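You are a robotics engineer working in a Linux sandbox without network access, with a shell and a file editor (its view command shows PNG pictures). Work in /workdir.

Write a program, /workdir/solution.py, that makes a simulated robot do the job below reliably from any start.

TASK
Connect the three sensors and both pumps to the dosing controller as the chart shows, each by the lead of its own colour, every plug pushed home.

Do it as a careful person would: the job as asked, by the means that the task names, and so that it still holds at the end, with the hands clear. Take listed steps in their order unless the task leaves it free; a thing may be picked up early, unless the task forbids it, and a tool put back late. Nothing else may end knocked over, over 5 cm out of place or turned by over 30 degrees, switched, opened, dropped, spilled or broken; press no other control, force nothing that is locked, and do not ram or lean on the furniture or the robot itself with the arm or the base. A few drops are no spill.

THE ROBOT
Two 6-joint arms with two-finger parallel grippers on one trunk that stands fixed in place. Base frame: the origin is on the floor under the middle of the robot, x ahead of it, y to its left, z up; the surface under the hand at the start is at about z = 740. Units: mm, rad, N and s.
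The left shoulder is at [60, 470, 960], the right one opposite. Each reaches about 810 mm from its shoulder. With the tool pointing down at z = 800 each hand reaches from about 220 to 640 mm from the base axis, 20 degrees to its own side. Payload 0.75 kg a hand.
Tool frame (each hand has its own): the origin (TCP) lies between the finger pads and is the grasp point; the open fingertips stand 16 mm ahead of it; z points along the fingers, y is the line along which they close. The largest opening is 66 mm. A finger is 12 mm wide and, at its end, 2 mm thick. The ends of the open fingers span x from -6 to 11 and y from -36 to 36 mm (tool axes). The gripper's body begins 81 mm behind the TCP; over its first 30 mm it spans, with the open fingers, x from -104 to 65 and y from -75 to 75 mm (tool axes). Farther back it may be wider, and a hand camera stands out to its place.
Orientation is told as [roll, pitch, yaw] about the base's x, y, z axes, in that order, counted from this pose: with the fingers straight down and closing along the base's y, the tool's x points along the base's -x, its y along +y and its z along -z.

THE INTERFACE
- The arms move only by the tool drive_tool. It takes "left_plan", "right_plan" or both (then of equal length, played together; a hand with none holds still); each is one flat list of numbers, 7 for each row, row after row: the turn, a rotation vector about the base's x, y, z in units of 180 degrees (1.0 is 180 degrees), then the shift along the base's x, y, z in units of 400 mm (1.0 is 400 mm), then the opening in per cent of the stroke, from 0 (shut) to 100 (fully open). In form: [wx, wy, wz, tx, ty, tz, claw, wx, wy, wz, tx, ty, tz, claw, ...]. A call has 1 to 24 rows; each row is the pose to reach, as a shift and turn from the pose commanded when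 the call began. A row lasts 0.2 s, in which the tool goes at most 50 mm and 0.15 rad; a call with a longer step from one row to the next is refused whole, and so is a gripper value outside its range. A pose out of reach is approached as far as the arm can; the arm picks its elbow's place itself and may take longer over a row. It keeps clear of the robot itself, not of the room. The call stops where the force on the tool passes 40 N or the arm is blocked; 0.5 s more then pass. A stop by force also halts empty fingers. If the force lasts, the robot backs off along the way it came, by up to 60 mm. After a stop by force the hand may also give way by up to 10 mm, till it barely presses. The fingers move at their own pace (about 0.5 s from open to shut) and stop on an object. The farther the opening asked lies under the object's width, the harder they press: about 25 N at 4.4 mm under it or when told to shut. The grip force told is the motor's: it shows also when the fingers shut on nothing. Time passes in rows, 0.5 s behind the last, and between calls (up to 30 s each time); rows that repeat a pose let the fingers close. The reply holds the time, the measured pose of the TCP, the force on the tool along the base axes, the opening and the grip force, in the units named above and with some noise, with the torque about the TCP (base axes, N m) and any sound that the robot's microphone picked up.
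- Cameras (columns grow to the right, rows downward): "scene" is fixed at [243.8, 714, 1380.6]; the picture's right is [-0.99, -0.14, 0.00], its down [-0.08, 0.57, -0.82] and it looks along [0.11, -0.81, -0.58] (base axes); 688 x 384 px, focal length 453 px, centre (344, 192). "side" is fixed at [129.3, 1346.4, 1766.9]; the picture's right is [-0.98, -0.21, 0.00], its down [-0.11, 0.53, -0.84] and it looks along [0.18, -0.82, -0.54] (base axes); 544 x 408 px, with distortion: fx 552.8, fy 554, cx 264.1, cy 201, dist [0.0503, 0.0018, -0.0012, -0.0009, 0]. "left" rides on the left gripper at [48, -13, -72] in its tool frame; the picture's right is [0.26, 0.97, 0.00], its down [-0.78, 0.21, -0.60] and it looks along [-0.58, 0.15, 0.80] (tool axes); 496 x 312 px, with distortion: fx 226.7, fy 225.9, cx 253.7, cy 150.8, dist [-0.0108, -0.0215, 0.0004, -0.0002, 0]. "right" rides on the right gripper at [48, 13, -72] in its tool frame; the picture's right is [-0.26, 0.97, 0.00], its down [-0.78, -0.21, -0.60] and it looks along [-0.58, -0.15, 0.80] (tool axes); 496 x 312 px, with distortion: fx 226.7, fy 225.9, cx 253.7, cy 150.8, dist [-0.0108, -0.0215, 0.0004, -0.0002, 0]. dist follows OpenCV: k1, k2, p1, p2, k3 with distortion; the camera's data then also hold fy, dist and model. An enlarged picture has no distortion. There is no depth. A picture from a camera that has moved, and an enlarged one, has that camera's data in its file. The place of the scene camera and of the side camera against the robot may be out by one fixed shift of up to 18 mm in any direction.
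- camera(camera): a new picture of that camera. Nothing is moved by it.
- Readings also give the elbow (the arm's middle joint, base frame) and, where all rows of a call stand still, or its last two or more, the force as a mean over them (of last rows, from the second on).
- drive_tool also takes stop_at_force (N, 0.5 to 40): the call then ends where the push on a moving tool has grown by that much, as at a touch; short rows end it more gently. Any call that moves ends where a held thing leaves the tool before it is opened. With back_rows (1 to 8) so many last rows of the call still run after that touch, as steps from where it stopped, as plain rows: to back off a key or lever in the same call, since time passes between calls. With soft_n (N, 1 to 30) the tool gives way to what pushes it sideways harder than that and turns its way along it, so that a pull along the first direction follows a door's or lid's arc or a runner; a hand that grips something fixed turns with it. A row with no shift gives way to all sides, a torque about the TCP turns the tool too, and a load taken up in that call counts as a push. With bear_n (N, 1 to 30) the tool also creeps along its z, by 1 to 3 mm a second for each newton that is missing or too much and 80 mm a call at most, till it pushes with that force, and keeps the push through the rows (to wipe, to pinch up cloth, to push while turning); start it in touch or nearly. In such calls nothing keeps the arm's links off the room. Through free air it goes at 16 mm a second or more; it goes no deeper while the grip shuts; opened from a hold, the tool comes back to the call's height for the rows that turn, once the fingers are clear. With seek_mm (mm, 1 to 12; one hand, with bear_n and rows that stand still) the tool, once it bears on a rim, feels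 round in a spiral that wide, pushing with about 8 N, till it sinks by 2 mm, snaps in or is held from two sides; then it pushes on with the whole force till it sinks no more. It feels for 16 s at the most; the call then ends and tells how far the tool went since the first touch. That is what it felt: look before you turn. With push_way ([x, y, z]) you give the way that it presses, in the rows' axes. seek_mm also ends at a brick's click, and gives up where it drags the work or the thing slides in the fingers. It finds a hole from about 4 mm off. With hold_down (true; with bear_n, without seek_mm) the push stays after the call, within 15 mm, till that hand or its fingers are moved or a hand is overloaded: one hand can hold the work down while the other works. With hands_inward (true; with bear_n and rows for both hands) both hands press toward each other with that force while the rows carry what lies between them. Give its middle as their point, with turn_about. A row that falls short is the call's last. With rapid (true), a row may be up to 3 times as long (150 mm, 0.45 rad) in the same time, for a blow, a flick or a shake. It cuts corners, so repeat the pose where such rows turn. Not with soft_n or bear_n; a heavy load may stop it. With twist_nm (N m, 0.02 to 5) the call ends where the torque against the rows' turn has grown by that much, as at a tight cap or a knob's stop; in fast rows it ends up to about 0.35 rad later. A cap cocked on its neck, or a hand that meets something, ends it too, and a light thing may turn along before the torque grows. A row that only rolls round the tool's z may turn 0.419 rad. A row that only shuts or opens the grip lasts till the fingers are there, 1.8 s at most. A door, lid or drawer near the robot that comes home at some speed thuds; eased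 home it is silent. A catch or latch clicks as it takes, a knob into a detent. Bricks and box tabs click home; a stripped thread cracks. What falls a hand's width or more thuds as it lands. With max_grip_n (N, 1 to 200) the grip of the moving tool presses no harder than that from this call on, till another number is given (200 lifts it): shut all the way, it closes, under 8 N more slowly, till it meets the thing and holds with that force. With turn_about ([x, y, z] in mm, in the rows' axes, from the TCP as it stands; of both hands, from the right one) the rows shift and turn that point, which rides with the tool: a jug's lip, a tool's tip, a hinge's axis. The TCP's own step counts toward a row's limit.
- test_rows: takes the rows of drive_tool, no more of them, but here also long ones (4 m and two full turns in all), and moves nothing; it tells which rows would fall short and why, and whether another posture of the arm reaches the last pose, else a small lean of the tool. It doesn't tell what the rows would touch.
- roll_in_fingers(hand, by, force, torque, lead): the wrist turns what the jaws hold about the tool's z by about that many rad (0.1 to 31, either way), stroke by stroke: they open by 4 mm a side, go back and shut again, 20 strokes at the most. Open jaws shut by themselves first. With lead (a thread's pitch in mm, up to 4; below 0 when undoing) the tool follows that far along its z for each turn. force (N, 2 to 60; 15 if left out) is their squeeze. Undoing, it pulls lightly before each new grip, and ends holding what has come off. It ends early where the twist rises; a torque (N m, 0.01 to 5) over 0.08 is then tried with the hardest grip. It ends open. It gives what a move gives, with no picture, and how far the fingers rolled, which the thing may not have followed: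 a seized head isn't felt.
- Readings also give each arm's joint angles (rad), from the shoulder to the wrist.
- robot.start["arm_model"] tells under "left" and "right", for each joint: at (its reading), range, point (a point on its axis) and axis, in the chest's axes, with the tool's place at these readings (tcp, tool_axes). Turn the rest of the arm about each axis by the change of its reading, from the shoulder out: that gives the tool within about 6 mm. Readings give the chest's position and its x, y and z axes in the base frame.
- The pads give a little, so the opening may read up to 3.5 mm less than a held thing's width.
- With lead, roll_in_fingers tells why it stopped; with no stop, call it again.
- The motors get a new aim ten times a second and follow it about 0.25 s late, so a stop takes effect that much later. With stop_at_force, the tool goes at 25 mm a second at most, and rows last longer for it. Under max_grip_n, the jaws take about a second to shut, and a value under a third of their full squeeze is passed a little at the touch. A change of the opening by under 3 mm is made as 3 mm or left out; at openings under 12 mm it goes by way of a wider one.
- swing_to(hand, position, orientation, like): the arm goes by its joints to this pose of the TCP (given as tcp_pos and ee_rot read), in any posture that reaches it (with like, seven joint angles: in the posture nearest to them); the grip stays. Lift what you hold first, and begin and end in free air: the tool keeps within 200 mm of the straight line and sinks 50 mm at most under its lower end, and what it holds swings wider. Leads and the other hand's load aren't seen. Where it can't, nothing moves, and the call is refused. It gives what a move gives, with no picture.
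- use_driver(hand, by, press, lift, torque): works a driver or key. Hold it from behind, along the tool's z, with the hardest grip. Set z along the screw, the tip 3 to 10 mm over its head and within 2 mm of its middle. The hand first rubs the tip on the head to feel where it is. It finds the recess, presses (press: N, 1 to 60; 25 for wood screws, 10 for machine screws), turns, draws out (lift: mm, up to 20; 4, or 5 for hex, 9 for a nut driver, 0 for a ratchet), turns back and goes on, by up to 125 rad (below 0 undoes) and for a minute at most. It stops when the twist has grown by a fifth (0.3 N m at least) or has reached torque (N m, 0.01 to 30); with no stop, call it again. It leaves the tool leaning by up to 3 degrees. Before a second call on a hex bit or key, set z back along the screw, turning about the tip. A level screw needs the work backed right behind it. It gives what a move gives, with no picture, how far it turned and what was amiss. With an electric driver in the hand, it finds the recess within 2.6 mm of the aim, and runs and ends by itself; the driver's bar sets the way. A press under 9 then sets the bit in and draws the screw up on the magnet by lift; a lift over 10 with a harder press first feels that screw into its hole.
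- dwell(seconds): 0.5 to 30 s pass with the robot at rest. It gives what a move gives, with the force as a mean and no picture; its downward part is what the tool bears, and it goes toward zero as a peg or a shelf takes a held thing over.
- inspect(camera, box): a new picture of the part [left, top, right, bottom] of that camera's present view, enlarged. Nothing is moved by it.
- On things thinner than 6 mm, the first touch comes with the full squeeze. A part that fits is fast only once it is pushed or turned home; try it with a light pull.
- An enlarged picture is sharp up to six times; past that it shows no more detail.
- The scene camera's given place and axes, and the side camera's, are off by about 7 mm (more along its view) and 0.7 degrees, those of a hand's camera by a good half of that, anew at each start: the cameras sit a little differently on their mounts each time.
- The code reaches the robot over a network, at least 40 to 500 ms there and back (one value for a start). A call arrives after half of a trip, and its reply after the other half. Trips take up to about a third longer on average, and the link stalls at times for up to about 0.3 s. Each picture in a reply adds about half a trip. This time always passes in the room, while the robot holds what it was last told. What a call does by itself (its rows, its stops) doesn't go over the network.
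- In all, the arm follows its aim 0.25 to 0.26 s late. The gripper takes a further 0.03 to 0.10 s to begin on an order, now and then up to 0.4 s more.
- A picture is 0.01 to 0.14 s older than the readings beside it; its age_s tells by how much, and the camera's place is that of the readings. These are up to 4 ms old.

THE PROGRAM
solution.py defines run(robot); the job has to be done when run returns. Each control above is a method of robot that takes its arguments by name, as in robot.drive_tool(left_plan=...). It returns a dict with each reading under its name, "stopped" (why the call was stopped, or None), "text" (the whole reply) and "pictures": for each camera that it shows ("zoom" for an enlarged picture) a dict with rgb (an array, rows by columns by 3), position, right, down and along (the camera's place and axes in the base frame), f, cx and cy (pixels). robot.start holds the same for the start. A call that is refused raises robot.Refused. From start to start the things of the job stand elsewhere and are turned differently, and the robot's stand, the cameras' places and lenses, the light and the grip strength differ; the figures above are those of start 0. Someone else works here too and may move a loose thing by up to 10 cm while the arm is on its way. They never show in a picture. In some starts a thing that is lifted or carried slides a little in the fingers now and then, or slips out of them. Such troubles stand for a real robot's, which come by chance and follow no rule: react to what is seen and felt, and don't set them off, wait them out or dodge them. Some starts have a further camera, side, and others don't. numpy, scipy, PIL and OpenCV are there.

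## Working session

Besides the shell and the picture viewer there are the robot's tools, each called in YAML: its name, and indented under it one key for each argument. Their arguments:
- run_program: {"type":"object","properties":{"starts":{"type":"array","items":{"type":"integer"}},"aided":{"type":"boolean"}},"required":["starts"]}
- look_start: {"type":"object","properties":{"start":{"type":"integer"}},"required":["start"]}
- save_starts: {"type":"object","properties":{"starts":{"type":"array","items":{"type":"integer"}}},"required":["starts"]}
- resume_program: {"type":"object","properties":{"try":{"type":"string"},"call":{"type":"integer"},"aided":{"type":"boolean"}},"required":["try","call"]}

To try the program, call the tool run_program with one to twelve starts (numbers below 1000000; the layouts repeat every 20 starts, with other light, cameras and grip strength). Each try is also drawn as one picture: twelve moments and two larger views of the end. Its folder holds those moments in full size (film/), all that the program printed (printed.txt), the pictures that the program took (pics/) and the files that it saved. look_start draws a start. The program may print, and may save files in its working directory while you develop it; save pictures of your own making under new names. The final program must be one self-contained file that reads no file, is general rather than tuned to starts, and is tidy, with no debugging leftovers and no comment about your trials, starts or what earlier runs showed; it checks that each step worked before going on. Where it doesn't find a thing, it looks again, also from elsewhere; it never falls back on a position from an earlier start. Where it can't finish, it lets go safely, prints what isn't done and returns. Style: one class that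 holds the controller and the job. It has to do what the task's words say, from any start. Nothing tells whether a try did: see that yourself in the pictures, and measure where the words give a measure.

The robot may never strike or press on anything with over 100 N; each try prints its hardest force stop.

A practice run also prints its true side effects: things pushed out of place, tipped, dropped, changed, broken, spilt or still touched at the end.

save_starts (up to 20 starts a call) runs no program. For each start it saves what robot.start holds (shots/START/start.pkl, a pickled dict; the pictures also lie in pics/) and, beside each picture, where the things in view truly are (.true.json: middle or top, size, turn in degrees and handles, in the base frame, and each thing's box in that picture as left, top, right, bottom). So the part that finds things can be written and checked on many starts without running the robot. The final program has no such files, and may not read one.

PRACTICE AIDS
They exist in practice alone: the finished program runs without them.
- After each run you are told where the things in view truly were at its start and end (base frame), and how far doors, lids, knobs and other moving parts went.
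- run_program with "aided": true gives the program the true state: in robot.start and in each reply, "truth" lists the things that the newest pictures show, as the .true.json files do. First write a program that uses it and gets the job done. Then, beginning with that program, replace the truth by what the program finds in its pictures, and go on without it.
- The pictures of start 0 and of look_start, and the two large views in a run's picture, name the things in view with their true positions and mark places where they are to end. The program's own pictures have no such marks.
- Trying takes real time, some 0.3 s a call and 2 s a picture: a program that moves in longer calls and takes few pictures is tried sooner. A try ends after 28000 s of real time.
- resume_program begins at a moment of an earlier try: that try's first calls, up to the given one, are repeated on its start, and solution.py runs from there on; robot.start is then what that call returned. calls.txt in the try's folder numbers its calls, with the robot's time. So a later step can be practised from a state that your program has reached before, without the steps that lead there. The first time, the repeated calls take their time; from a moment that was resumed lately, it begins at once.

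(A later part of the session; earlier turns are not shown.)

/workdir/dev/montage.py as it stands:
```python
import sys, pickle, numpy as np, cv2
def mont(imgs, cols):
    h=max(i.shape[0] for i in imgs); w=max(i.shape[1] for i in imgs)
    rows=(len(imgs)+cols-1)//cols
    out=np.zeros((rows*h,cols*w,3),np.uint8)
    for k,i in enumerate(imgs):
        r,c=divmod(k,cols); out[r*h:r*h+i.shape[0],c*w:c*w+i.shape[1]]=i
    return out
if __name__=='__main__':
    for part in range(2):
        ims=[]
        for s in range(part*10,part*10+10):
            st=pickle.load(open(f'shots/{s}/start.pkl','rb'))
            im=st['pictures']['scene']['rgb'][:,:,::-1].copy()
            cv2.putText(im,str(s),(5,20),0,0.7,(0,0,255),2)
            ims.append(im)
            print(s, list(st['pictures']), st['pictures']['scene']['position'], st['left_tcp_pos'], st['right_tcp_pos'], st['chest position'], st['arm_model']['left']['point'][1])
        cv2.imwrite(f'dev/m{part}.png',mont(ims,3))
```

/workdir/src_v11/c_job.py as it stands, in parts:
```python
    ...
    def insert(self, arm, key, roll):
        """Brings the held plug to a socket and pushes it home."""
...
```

run_program:
  starts: [9210,9211,9212,9213,9214,9215,9216,9217,9218,9219]

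```text
start 9210: the program ran to its end; ended at 524 s after 402 calls; force stops 1, the hardest at 40 N; side effects: none; picture: runs/068_start9210/film.png
truly, at the start (base frame, mm): blue lead middle [303.0, 260.0, 743.0]; blue plug middle [246.0, 132.0, 747.0], turned 100.0 degrees; blue plug middle [279.0, 123.0, 747.0], turned -104.0 degrees; yellow lead middle [318.0, 164.0, 744.0]; yellow plug middle [321.0, 21.0, 747.0], turned 134.0 degrees; yellow plug middle [361.0, 36.0, 747.0], turned -50.0 degrees; green lead middle [491.0, 244.0, 743.0]; green plug middle [434.0, 124.0, 747.0], turned -123.0 degrees; green plug middle [468.0, 104.0, 747.0], turned 84.0 degrees; purple lead middle [270.0, -246.0, 743.0]; purple plug middle [325.0, -120.0, 747.0], turned -61.0 degrees; purple plug middle [359.0, -141.0, 747.0], turned -55.0 degrees; red lead middle [500.0, -148.0, 743.0]; red plug middle [450.0, -33.0, 747.0], turned 177.0 degrees; red plug middle [482.0, -10.0, 747.0], turned 103.0 degrees
truly, at the end (base frame, mm): blue lead middle [439.0, 230.0, 765.0]; blue plug middle [518.0, 100.0, 785.0], turned -101.0 degrees; blue plug middle [518.0, 325.0, 785.0], turned -88.0 degrees; yellow lead middle [452.0, 187.0, 766.0]; yellow plug middle [518.0, 55.0, 785.0], turned 88.0 degrees; yellow plug middle [518.0, 262.0, 785.0], turned 93.0 degrees; green lead middle [443.0, 163.0, 775.0]; green plug middle [518.0, 11.0, 785.0], turned 89.0 degrees; green plug middle [518.0, 199.0, 785.0], turned -93.0 degrees; purple lead middle [387.0, -131.0, 763.0]; purple plug middle [516.0, -50.0, 785.0], turned 94.0 degrees; purple plug middle [515.0, -210.0, 786.0], turned 151.0 degrees; red lead middle [425.0, -212.0, 769.0]; red plug middle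 [515.0, -100.0, 785.0], turned 99.0 degrees; red plug middle [515.0, -305.0, 786.0], turned -178.0 degrees
all ten plugs are home

start 9211: the program ran to its end; ended at 581 s after 396 calls; force stops 0; side effects: none; picture: runs/068_start9211/film.png
truly, at the start (base frame, mm): blue lead middle [277.0, 37.0, 743.0]; blue plug middle [247.0, -99.0, 747.0], turned -121.0 degrees; blue plug middle [287.0, -102.0, 747.0], turned -92.0 degrees; yellow lead middle [400.0, 38.0, 744.0]; yellow plug middle [337.0, -83.0, 747.0], turned 82.0 degrees; yellow plug middle [375.0, -96.0, 747.0], turned 44.0 degrees; green lead middle [377.0, 130.0, 743.0]; green plug middle [366.0, -9.0, 747.0], turned 95.0 degrees; green plug middle [406.0, -7.0, 747.0], turned -85.0 degrees; purple lead middle [290.0, -321.0, 743.0]; purple plug middle [249.0, -190.0, 747.0], turned -23.0 degrees; purple plug middle [288.0, -183.0, 747.0], turned -15.0 degrees; red lead middle [429.0, -363.0, 743.0]; red plug middle [400.0, -234.0, 747.0], turned 114.0 degrees; red plug middle [439.0, -224.0, 747.0], turned 92.0 degrees; lead chart middle [729.0, -47.0, 873.0], turned -91.0 degrees
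truly, at the end (base frame, mm): blue lead middle [344.0, 102.0, 762.0]; blue plug middle [468.0, 0.0, 785.0], turned -88.0 degrees; blue plug middle [468.0, 225.0, 785.0], turned -94.0 degrees; yellow lead middle [400.0, 76.0, 767.0]; yellow plug middle [468.0, -45.0, 785.0], turned 91.0 degrees; yellow plug middle [468.0, 162.0, 785.0], turned 68.0 degrees; green lead middle [354.0, 33.0, 763.0]; green plug middle [468.0, -90.0, 785.0], turned -97.0 degrees; green plug middle [468.0, 99.0, 785.0], turned -131.0 degrees; purple lead middle [337.0, -231.0, 762.0]; purple plug middle [466.0, -150.0, 785.0], turned -150.0 degrees; purple plug middle [466.0, -310.0, 785.0], turned -87.0 degrees; red lead middle [420.0, -298.0, 758.0]; red plug middle [466.0, -200.0, 785.0], turned -171.0 degrees; red plug middle [466.0, -405.0, 785.0], turned 88.0 degrees
all ten plugs are home

start 9212: the program ran to its end; ended at 489 s after 385 calls; force stops 0; side effects: none; picture: runs/068_start9212/film.png
truly, at the start (base frame, mm): blue lead middle [311.0, 144.0, 743.0]; blue plug middle [266.0, 12.0, 747.0], turned -126.0 degrees; blue plug middle [305.0, 4.0, 747.0], turned -118.0 degrees; yellow lead middle [336.0, 255.0, 744.0]; yellow plug middle [349.0, 118.0, 747.0], turned -78.0 degrees; yellow plug middle [387.0, 125.0, 747.0], turned 7.0 degrees; green lead middle [388.0, 155.0, 744.0]; green plug middle [419.0, 20.0, 747.0], turned 33.0 degrees; green plug middle [457.0, 33.0, 747.0], turned 18.0 degrees; purple lead middle [315.0, -227.0, 743.0]; purple plug middle [318.0, -91.0, 747.0], turned 82.0 degrees; purple plug middle [357.0, -96.0, 747.0], turned -102.0 degrees; red lead middle [360.0, -190.0, 743.0]; red plug middle [413.0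, -64.0, 747.0], turned 9.0 degrees; red plug middle [447.0, -84.0, 747.0], turned -2.0 degrees; lead chart middle [752.0, 49.0, 873.0], turned -100.0 degrees
truly, at the end (base frame, mm): blue lead middle [407.0, 202.0, 772.0]; blue plug middle [518.0, 100.0, 785.0], turned -75.0 degrees; blue plug middle [518.0, 325.0, 785.0], turned -23.0 degrees; yellow lead middle [423.0, 194.0, 771.0]; yellow plug middle [518.0, 55.0, 785.0], turned 89.0 degrees; yellow plug middle [518.0, 262.0, 785.0], turned 149.0 degrees; green lead middle [405.0, 144.0, 759.0]; green plug middle [518.0, 10.0, 785.0], turned 90.0 degrees; green plug middle [518.0, 199.0, 785.0], turned -123.0 degrees; purple lead middle [387.0, -135.0, 762.0]; purple plug middle [516.0, -50.0, 785.0], turned 98.0 degrees; purple plug middle [516.0, -210.0, 785.0], turned -156.0 degrees; red lead middle [391.0, -201.0, 762.0]; red plug middle [516.0, -100.0, 785.0], turned -85.0 degrees; red plug middle [516.0, -305.0, 785.0], turned -68.0 degrees
all ten plugs are home

start 9213: the program ran to its end; ended at 666 s after 483 calls; force stops 1, the hardest at 40 N; side effects: none; picture: runs/068_start9213/film.png
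truly, at the start (base frame, mm): blue lead middle [217.0, 21.0, 744.0]; blue plug middle [185.0, -118.0, 747.0], turned 48.0 degrees; blue plug middle [225.0, -114.0, 747.0], turned -49.0 degrees; yellow lead middle [249.0, 47.0, 743.0]; yellow plug middle [302.0, -79.0, 747.0], turned -56.0 degrees; yellow plug middle [338.0, -63.0, 747.0], turned 90.0 degrees; green lead middle [442.0, 146.0, 743.0]; green plug middle [390.0, 23.0, 747.0], turned -128.0 degrees; green plug middle [426.0, 5.0, 747.0], turned 83.0 degrees; purple lead middle [355.0, -374.0, 744.0]; purple plug middle [292.0, -253.0, 747.0], turned -69.0 degrees; purple plug middle [328.0, -238.0, 747.0], turned 154.0 degrees; red lead middle [363.0, -259.0, 744.0]; red plug middle [398.0, -125.0, 747.0], turned -4.0 degrees; red plug middle [435.0, -142.0, 747.0], turned -108.0 degrees
truly, at the end (base frame, mm): blue lead middle [375.0, 95.0, 759.0]; blue plug middle [468.0, 0.0, 785.0], turned -89.0 degrees; blue plug middle [468.0, 225.0, 785.0], turned -87.0 degrees; yellow lead middle [384.0, 90.0, 765.0]; yellow plug middle [468.0, -45.0, 785.0], turned -91.0 degrees; yellow plug middle [468.0, 162.0, 785.0], turned 95.0 degrees; green lead middle [344.0, 15.0, 756.0]; green plug middle [468.0, -90.0, 784.0], turned 93.0 degrees; green plug middle [468.0, 99.0, 785.0], turned -95.0 degrees; purple lead middle [338.0, -237.0, 761.0]; purple plug middle [466.0, -150.0, 785.0], turned -157.0 degrees; purple plug middle [466.0, -310.0, 785.0], turned -98.0 degrees; red lead middle [343.0, -309.0, 760.0]; red plug middle [466.0, -200.0, 785.0], turned -68.0 degrees; red plug middle [466.0, -405.0, 785.0], turned -89.0 degrees
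all ten plugs are home

start 9214: the program ran to its end; ended at 575 s after 411 calls; force stops 2, the hardest at 40 N; side effects: none; picture: runs/068_start9214/film.png
truly, at the start (base frame, mm): blue lead middle [287.0, 157.0, 744.0]; blue plug middle [206.0, 39.0, 747.0], turned -39.0 degrees; blue plug middle [243.0, 27.0, 747.0], turned -118.0 degrees; yellow lead middle [293.0, 141.0, 744.0]; yellow plug middle [290.0, 2.0, 747.0], turned 86.0 degrees; yellow plug middle [330.0, 7.0, 747.0], turned -63.0 degrees; green lead middle [389.0, 97.0, 743.0]; green plug middle [381.0, -42.0, 747.0], turned -97.0 degrees; green plug middle [421.0, -39.0, 747.0], turned -79.0 degrees; purple lead middle [359.0, -263.0, 743.0]; purple plug middle [265.0, -164.0, 747.0], turned 146.0 degrees; purple plug middle [297.0, -140.0, 747.0], turned 75.0 degrees; red lead middle [323.0, -308.0, 744.0]; red plug middle [349.0, -175.0, 747.0], turned -109.0 degrees; red plug middle [387.0, -185.0, 747.0], turned -113.0 degrees
truly, at the end (base frame, mm): blue lead middle [363.0, 168.0, 762.0]; blue plug middle [468.0, 50.0, 785.0], turned 90.0 degrees; blue plug middle [468.0, 275.0, 785.0], turned -88.0 degrees; yellow lead middle [354.0, 122.0, 759.0]; yellow plug middle [468.0, 5.0, 785.0], turned 90.0 degrees; yellow plug middle [468.0, 212.0, 785.0], turned 139.0 degrees; green lead middle [347.0, 77.0, 761.0]; green plug middle [468.0, -40.0, 785.0], turned 90.0 degrees; green plug middle [468.0, 149.0, 785.0], turned -83.0 degrees; purple lead middle [338.0, -180.0, 763.0]; purple plug middle [466.0, -100.0, 785.0], turned -158.0 degrees; purple plug middle [466.0, -260.0, 785.0], turned -90.0 degrees; red lead middle [342.0, -258.0, 761.0];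 red plug middle [466.0, -150.0, 785.0], turned -9.0 degrees; red plug middle [466.0, -355.0, 785.0], turned -92.0 degrees
all ten plugs are home

start 9215: the program ran to its end; ended at 681 s after 455 calls; force stops 0; side effects: none; picture: runs/068_start9215/film.png
truly, at the start (base frame, mm): blue lead middle [342.0, 59.0, 746.0]; blue plug middle [252.0, -43.0, 747.0], turned -131.0 degrees; blue plug middle [284.0, -66.0, 747.0], turned 62.0 degrees; yellow lead middle [298.0, 180.0, 743.0]; yellow plug middle [301.0, 41.0, 747.0], turned -166.0 degrees; yellow plug middle [341.0, 48.0, 747.0], turned -51.0 degrees; green lead middle [498.0, 176.0, 743.0]; green plug middle [447.0, 57.0, 747.0], turned -108.0 degrees; green plug middle [480.0, 35.0, 747.0], turned 88.0 degrees; purple lead middle [354.0, -258.0, 743.0]; purple plug middle [330.0, -123.0, 747.0], turned -31.0 degrees; purple plug middle [370.0, -122.0, 747.0], turned -22.0 degrees; red lead middle [415.0, -168.0, 743.0]; red plug middle [384.0, -32.0, 747.0], turned 94.0 degrees; red plug middle [424.0, -35.0, 747.0], turned 71.0 degrees
truly, at the end (base frame, mm): blue lead middle [427.0, 208.0, 772.0]; blue plug middle [518.0, 100.0, 785.0], turned -87.0 degrees; blue plug middle [518.0, 325.0, 785.0], turned 80.0 degrees; yellow lead middle [393.0, 159.0, 759.0]; yellow plug middle [518.0, 55.0, 785.0], turned 90.0 degrees; yellow plug middle [518.0, 262.0, 785.0], turned -119.0 degrees; green lead middle [409.0, 111.0, 762.0]; green plug middle [518.0, 199.0, 785.0], turned -122.0 degrees; green plug middle [518.0, 10.0, 785.0], turned 90.0 degrees; purple lead middle [387.0, -131.0, 763.0]; purple plug middle [516.0, -50.0, 785.0], turned 92.0 degrees; purple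 plug middle [516.0, -210.0, 785.0], turned 110.0 degrees; red lead middle [453.0, -231.0, 766.0]; red plug middle [516.0, -100.0, 785.0], turned -126.0 degrees; red plug middle [516.0, -305.0, 785.0], turned -140.0 degrees
connect: the fingers hold 2.8 mm, not a plug
all ten plugs are home

start 9216: the program ran to its end; ended at 639 s after 393 calls; force stops 0; side effects: none; picture: runs/068_start9216/film.png
truly, at the start (base frame, mm): blue lead middle [294.0, 245.0, 743.0]; blue plug middle [204.0, 138.0, 747.0], turned -148.0 degrees; blue plug middle [238.0, 117.0, 747.0], turned -119.0 degrees; yellow lead middle [369.0, 136.0, 743.0]; yellow plug middle [356.0, -2.0, 747.0], turned 101.0 degrees; yellow plug middle [396.0, 1.0, 747.0], turned 92.0 degrees; green lead middle [411.0, 275.0, 743.0]; green plug middle [383.0, 144.0, 747.0], turned 82.0 degrees; green plug middle [422.0, 133.0, 747.0], turned 93.0 degrees; purple lead middle [235.0, -115.0, 743.0]; purple plug middle [256.0, 21.0, 747.0], turned -50.0 degrees; purple plug middle [294.0, 9.0, 747.0], turned -41.0 degrees; red lead middle [367.0, -286.0, 743.0]; red plug middle [407.0, -155.0, 747.0], turned -118.0 degrees; red plug middle [443.0, -172.0, 747.0], turned -125.0 degrees
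truly, at the end (base frame, mm): blue lead middle [350.0, 215.0, 778.0]; blue plug middle [468.0, 100.0, 785.0], turned 95.0 degrees; blue plug middle [468.0, 325.0, 785.0], turned -87.0 degrees; yellow lead middle [382.0, 186.0, 760.0]; yellow plug middle [468.0, 55.0, 785.0], turned -71.0 degrees; yellow plug middle [468.0, 262.0, 785.0], turned -43.0 degrees; green lead middle [363.0, 149.0, 758.0]; green plug middle [468.0, 10.0, 785.0], turned 90.0 degrees; green plug middle [468.0, 199.0, 785.0], turned -94.0 degrees; purple lead middle [336.0, -131.0, 764.0]; purple plug middle [465.0, -50.0, 786.0], turned 105.0 degrees; purple plug middle [465.0, -210.0, 786.0], turned -174.0 degrees; red lead middle [343.0, -211.0, 760.0]; red plug middle [466.0, -100.0, 785.0], turned -157.0 degrees; red plug middle [466.0, -305.0, 785.0], turned 98.0 degrees
all ten plugs are home

start 9217: the program ran to its end; ended at 653 s after 431 calls; force stops 0; side effects: none; picture: runs/068_start9217/film.png
truly, at the start (base frame, mm): blue lead middle [236.0, 158.0, 743.0]; blue plug middle [204.0, 23.0, 747.0], turned -122.0 degrees; blue plug middle [244.0, 19.0, 747.0], turned -93.0 degrees; yellow lead middle [401.0, 144.0, 744.0]; yellow plug middle [295.0, 49.0, 747.0], turned 99.0 degrees; yellow plug middle [329.0, 29.0, 747.0], turned -166.0 degrees; green lead middle [423.0, 183.0, 744.0]; green plug middle [400.0, 44.0, 747.0], turned -87.0 degrees; green plug middle [442.0, 45.0, 747.0], turned 123.0 degrees; purple lead middle [359.0, -301.0, 743.0]; purple plug middle [296.0, -179.0, 747.0], turned -14.0 degrees; purple plug middle [334.0, -166.0, 747.0], turned -5.0 degrees; red lead middle [460.0, -173.0, 780.0]; red plug middle [393.0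, -74.0, 747.0], turned 17.0 degrees; red plug middle [426.0, -52.0, 747.0], turned 63.0 degrees
truly, at the end (base frame, mm): blue lead middle [344.0, 213.0, 762.0]; blue plug middle [468.0, 100.0, 785.0], turned -11.0 degrees; blue plug middle [468.0, 325.0, 785.0], turned -88.0 degrees; yellow lead middle [412.0, 185.0, 763.0]; yellow plug middle [468.0, 55.0, 785.0], turned 90.0 degrees; yellow plug middle [468.0, 262.0, 785.0], turned 13.0 degrees; green lead middle [431.0, 142.0, 763.0]; green plug middle [468.0, 10.0, 785.0], turned 90.0 degrees; green plug middle [468.0, 199.0, 785.0], turned 92.0 degrees; purple lead middle [347.0, -131.0, 763.0]; purple plug middle [466.0, -210.0, 785.0], turned -67.0 degrees; purple plug middle [466.0, -50.0, 785.0], turned -165.0 degrees; red lead middle [431.0, -223.0, 766.0]; red plug middle [466.0, -100.0, 785.0], turned 115.0 degrees; red plug middle [466.0, -305.0, 785.0], turned -90.0 degrees
all ten plugs are home

start 9218: the program ran to its end; ended at 557 s after 397 calls; force stops 0; side effects: none; picture: runs/068_start9218/film.png
truly, at the start (base frame, mm): blue lead middle [372.0, 262.0, 744.0]; blue plug middle [294.0, 147.0, 747.0], turned -151.0 degrees; blue plug middle [330.0, 129.0, 747.0], turned -112.0 degrees; yellow lead middle [312.0, 145.0, 745.0]; yellow plug middle [303.0, 7.0, 747.0], turned 103.0 degrees; yellow plug middle [343.0, 12.0, 747.0], turned 86.0 degrees; green lead middle [407.0, 140.0, 743.0]; green plug middle [413.0, 0.0, 747.0], turned -5.0 degrees; green plug middle [452.0, 8.0, 747.0], turned -91.0 degrees; purple lead middle [278.0, -309.0, 743.0]; purple plug middle [317.0, -177.0, 747.0], turned -57.0 degrees; purple plug middle [353.0, -194.0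, 747.0], turned -48.0 degrees; red lead middle [508.0, -331.0, 743.0]; red plug middle [467.0, -212.0, 747.0], turned 160.0 degrees; red plug middle [502.0, -191.0, 747.0], turned 97.0 degrees
truly, at the end (base frame, mm): blue lead middle [403.0, 160.0, 765.0]; blue plug middle [518.0, 50.0, 785.0], turned 92.0 degrees; blue plug middle [518.0, 275.0, 785.0], turned 36.0 degrees; yellow lead middle [390.0, 114.0, 764.0]; yellow plug middle [518.0, 5.0, 785.0], turned 90.0 degrees; yellow plug middle [518.0, 212.0, 785.0], turned -113.0 degrees; green lead middle [394.0, 52.0, 760.0]; green plug middle [518.0, -40.0, 785.0], turned 90.0 degrees; green plug middle [518.0, 149.0, 785.0], turned -98.0 degrees; purple lead middle [388.0, -196.0, 760.0]; purple plug middle [516.0, -100.0, 785.0], turned -57.0 degrees; purple plug middle [516.0, -260.0, 785.0], turned -56.0 degrees; red lead middle [408.0, -251.0, 766.0]; red plug middle [516.0, -355.0, 784.0], turned 0.0 degrees; red plug middle [516.0, -150.0, 784.0], turned -89.0 degrees
all ten plugs are home

start 9219: the program ran to its end; ended at 719 s after 426 calls; force stops 0; side effects: none; picture: runs/068_start9219/film.png
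truly, at the start (base frame, mm): blue lead middle [304.0, 308.0, 743.0]; blue plug middle [282.0, 170.0, 747.0], turned -117.0 degrees; blue plug middle [322.0, 169.0, 747.0], turned -88.0 degrees; yellow lead middle [405.0, 217.0, 743.0]; yellow plug middle [355.0, 96.0, 747.0], turned -82.0 degrees; yellow plug middle [389.0, 76.0, 747.0], turned 74.0 degrees; green lead middle [458.0, 312.0, 743.0]; green plug middle [438.0, 173.0, 747.0], turned -102.0 degrees; green plug middle [478.0, 174.0, 747.0], turned -83.0 degrees; purple lead middle [416.0, -8.0, 743.0]; purple plug middle [459.0, 96.0, 747.0], turned 25.0 degrees; purple plug middle [499.0, 98.0, 747.0], turned 17.0 degrees; red lead middle [497.0, -107.0, 743.0]; red plug middle [460.0, 25.0, 747.0], turned 168.0 degrees; red plug middle [500.0, 30.0, 747.0], turned -134.0 degrees
truly, at the end (base frame, mm): blue lead middle [394.0, 263.0, 762.0]; blue plug middle [518.0, 150.0, 785.0], turned -24.0 degrees; blue plug middle [518.0, 375.0, 785.0], turned -89.0 degrees; yellow lead middle [399.0, 207.0, 765.0]; yellow plug middle [518.0, 105.0, 785.0], turned -36.0 degrees; yellow plug middle [518.0, 312.0, 785.0], turned 79.0 degrees; green lead middle [390.0, 158.0, 760.0]; green plug middle [518.0, 60.0, 785.0], turned 90.0 degrees; green plug middle [518.0, 249.0, 785.0], turned 177.0 degrees; purple lead middle [410.0, -65.0, 763.0]; purple plug middle [516.0, -160.0, 785.0], turned -68.0 degrees; purple plug middle [516.0, -1.0, 785.0], turned 93.0 degrees; red lead middle [470.0, -169.0, 763.0]; red plug middle [516.0, -50.0, 785.0], turned 91.0 degrees; red plug middle [516.0, -255.0, 785.0], turned 128.0 degrees
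all ten plugs are home
```

View /workdir/runs/068_start9219/film.png

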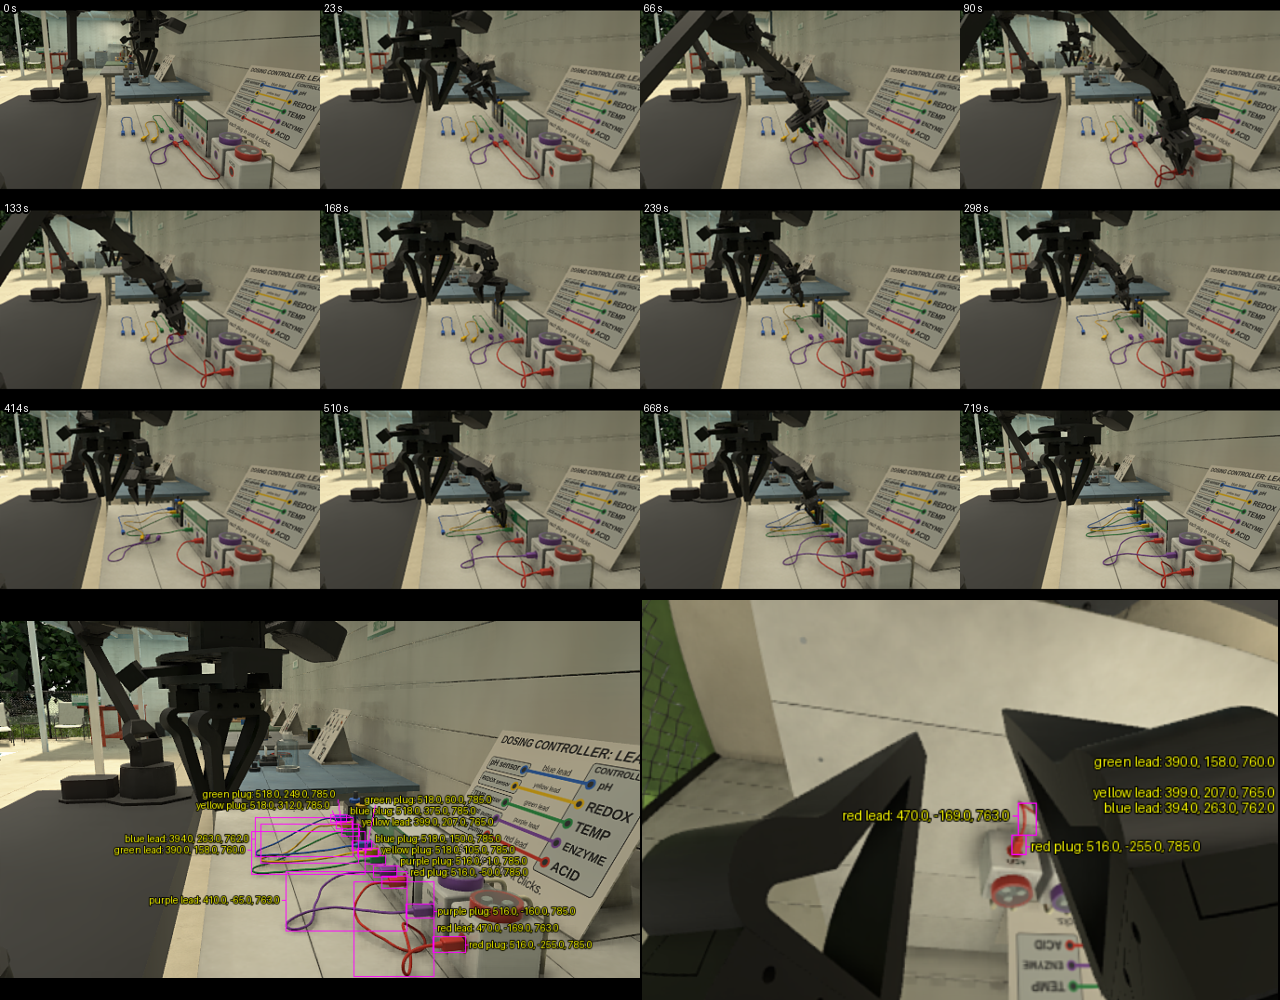

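```bash
cd /workdir && md5sum solution.py dev/final_v11.py runs/068_start9219/solution.py runs/067_start9200/solution.py; for d in runs/067_* runs/068_*; do echo "$d: $(tr '\n' '|' < $d/printed.txt) zooms $(ls $d/pics/*zoom*.png | wc -l)"; done; grep -n "def prepare\|^class \|^import\|^from" solution.py
```

```text
d72beba2b2db4f07e730a046d1d55bcf  solution.py
d72beba2b2db4f07e730a046d1d55bcf  dev/final_v11.py
d72beba2b2db4f07e730a046d1d55bcf  runs/068_start9219/solution.py
d72beba2b2db4f07e730a046d1d55bcf  runs/067_start9200/solution.py
runs/067_start9200: all ten plugs are home| zooms 94
runs/067_start9201: all ten plugs are home| zooms 121
runs/067_start9202: all ten plugs are home| zooms 110
runs/067_start9203: all ten plugs are home| zooms 107
runs/067_start9204: all ten plugs are home| zooms 96
runs/067_start9205: all ten plugs are home| zooms 95
runs/067_start9206: all ten plugs are home| zooms 113
runs/067_start9207: all ten plugs are home| zooms 100
runs/067_start9208: all ten plugs are home| zooms 97
runs/067_start9209: all ten plugs are home| zooms 94
runs/068_start9210: all ten plugs are home| zooms 97
runs/068_start9211: all ten plugs are home| zooms 95
runs/068_start9212: all ten plugs are home| zooms 94
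runs/068_start9213: all ten plugs are home| zooms 113
runs/068_start9214: all ten plugs are home| zooms 96
runs/068_start9215: connect: the fingers hold 2.8 mm, not a plug|all ten plugs are home| zooms 106
runs/068_start9216: all ten plugs are home| zooms 94
runs/068_start9217: all ten plugs are home| zooms 103
runs/068_start9218: all ten plugs are home| zooms 98
runs/068_start9219: all ten plugs are home| zooms 103
7:import itertools
8:from collections import Counter
9:from types import SimpleNamespace as Record
11:import cv2
12:import numpy as np
13:from scipy.ndimage import distance_transform_edt
626:class Wiring:
1730:    def prepare(self, first):
```

```bash
cd /workdir && python3 - <<'E'
import sys,glob,cv2,numpy as np
sys.path.insert(0,'dev')
from montage import mont
ims=[]
for run in ('067_start9201','068_start9213','067_start9206','067_start9202'):
    fs=sorted(glob.glob(f'runs/{run}/pics/*zoom*.png'),key=lambda f:int(f.split('/')[-1].split('_')[0]))[-30:]
    for k,f in enumerate(fs):
        im=np.clip(cv2.resize(cv2.imread(f),(156,98),interpolation=cv2.INTER_AREA)*1.3,0,255).astype(np.uint8)
        if k==0: cv2.putText(im,run[-4:],(3,14),0,0.55,(0,255,255),2)
        ims.append(im)
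cv2.imwrite('dev/m.png',mont(ims,10))
E
```

```text
(no output)
```

View /workdir/dev/m.png

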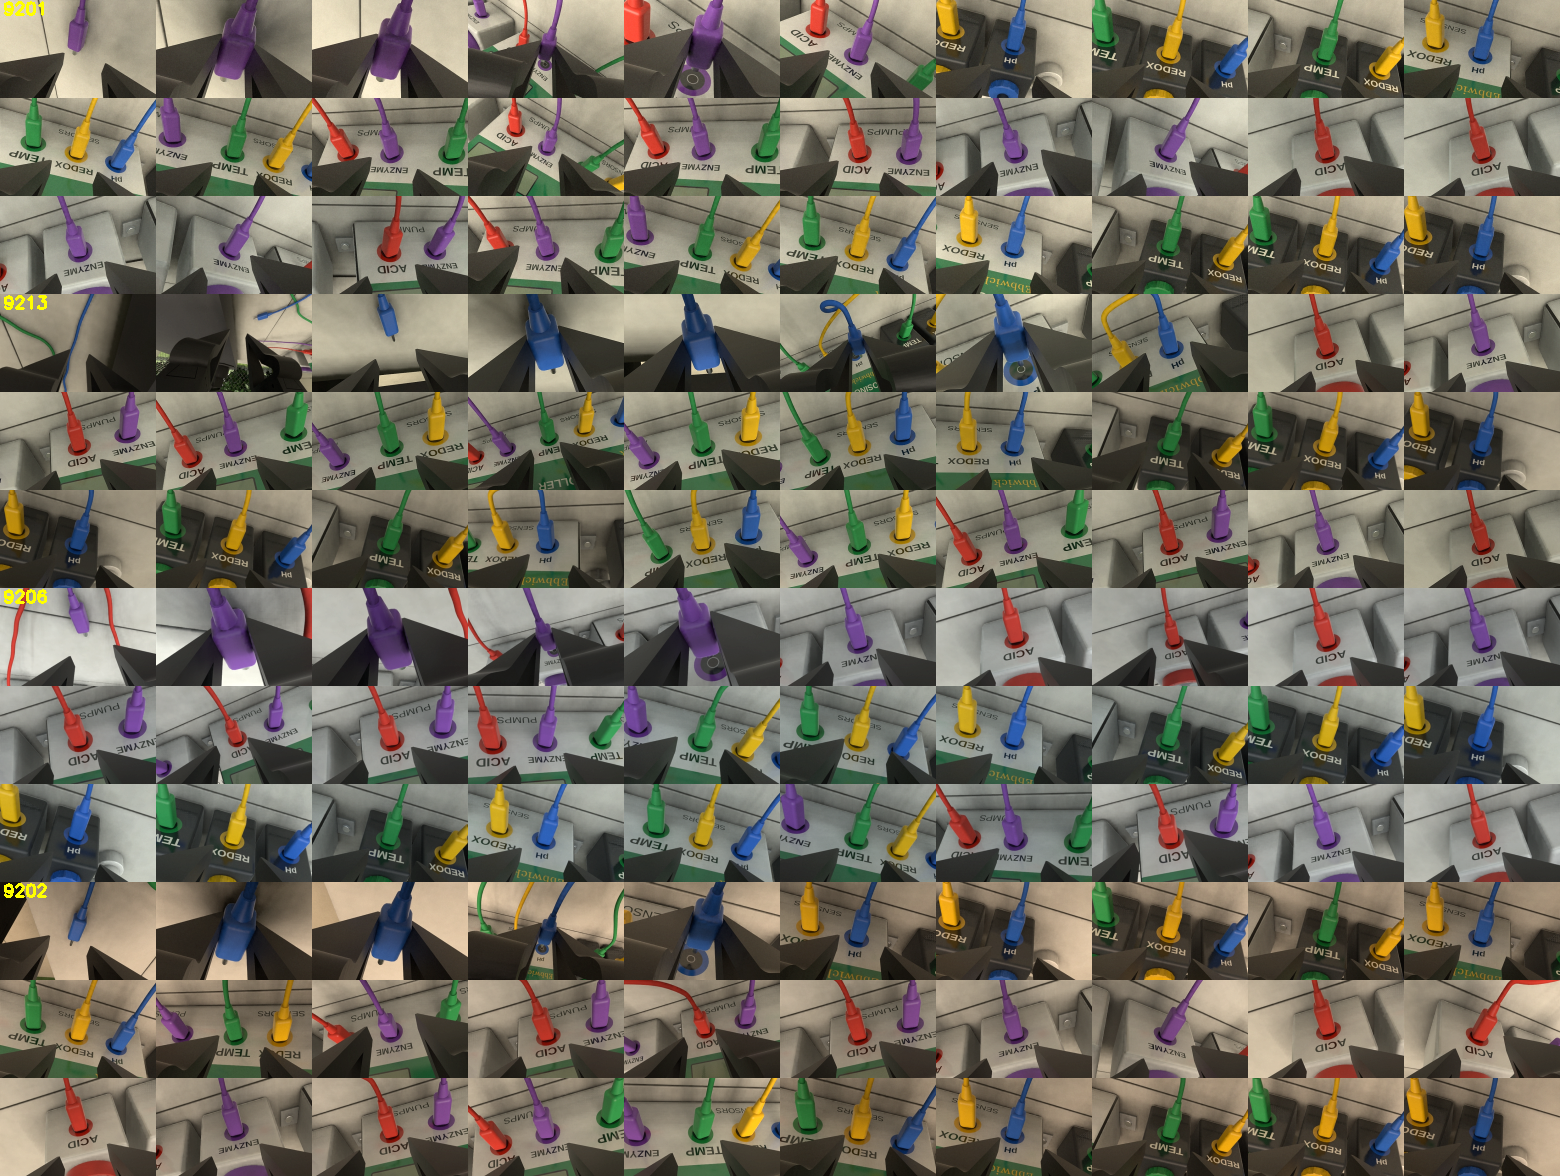

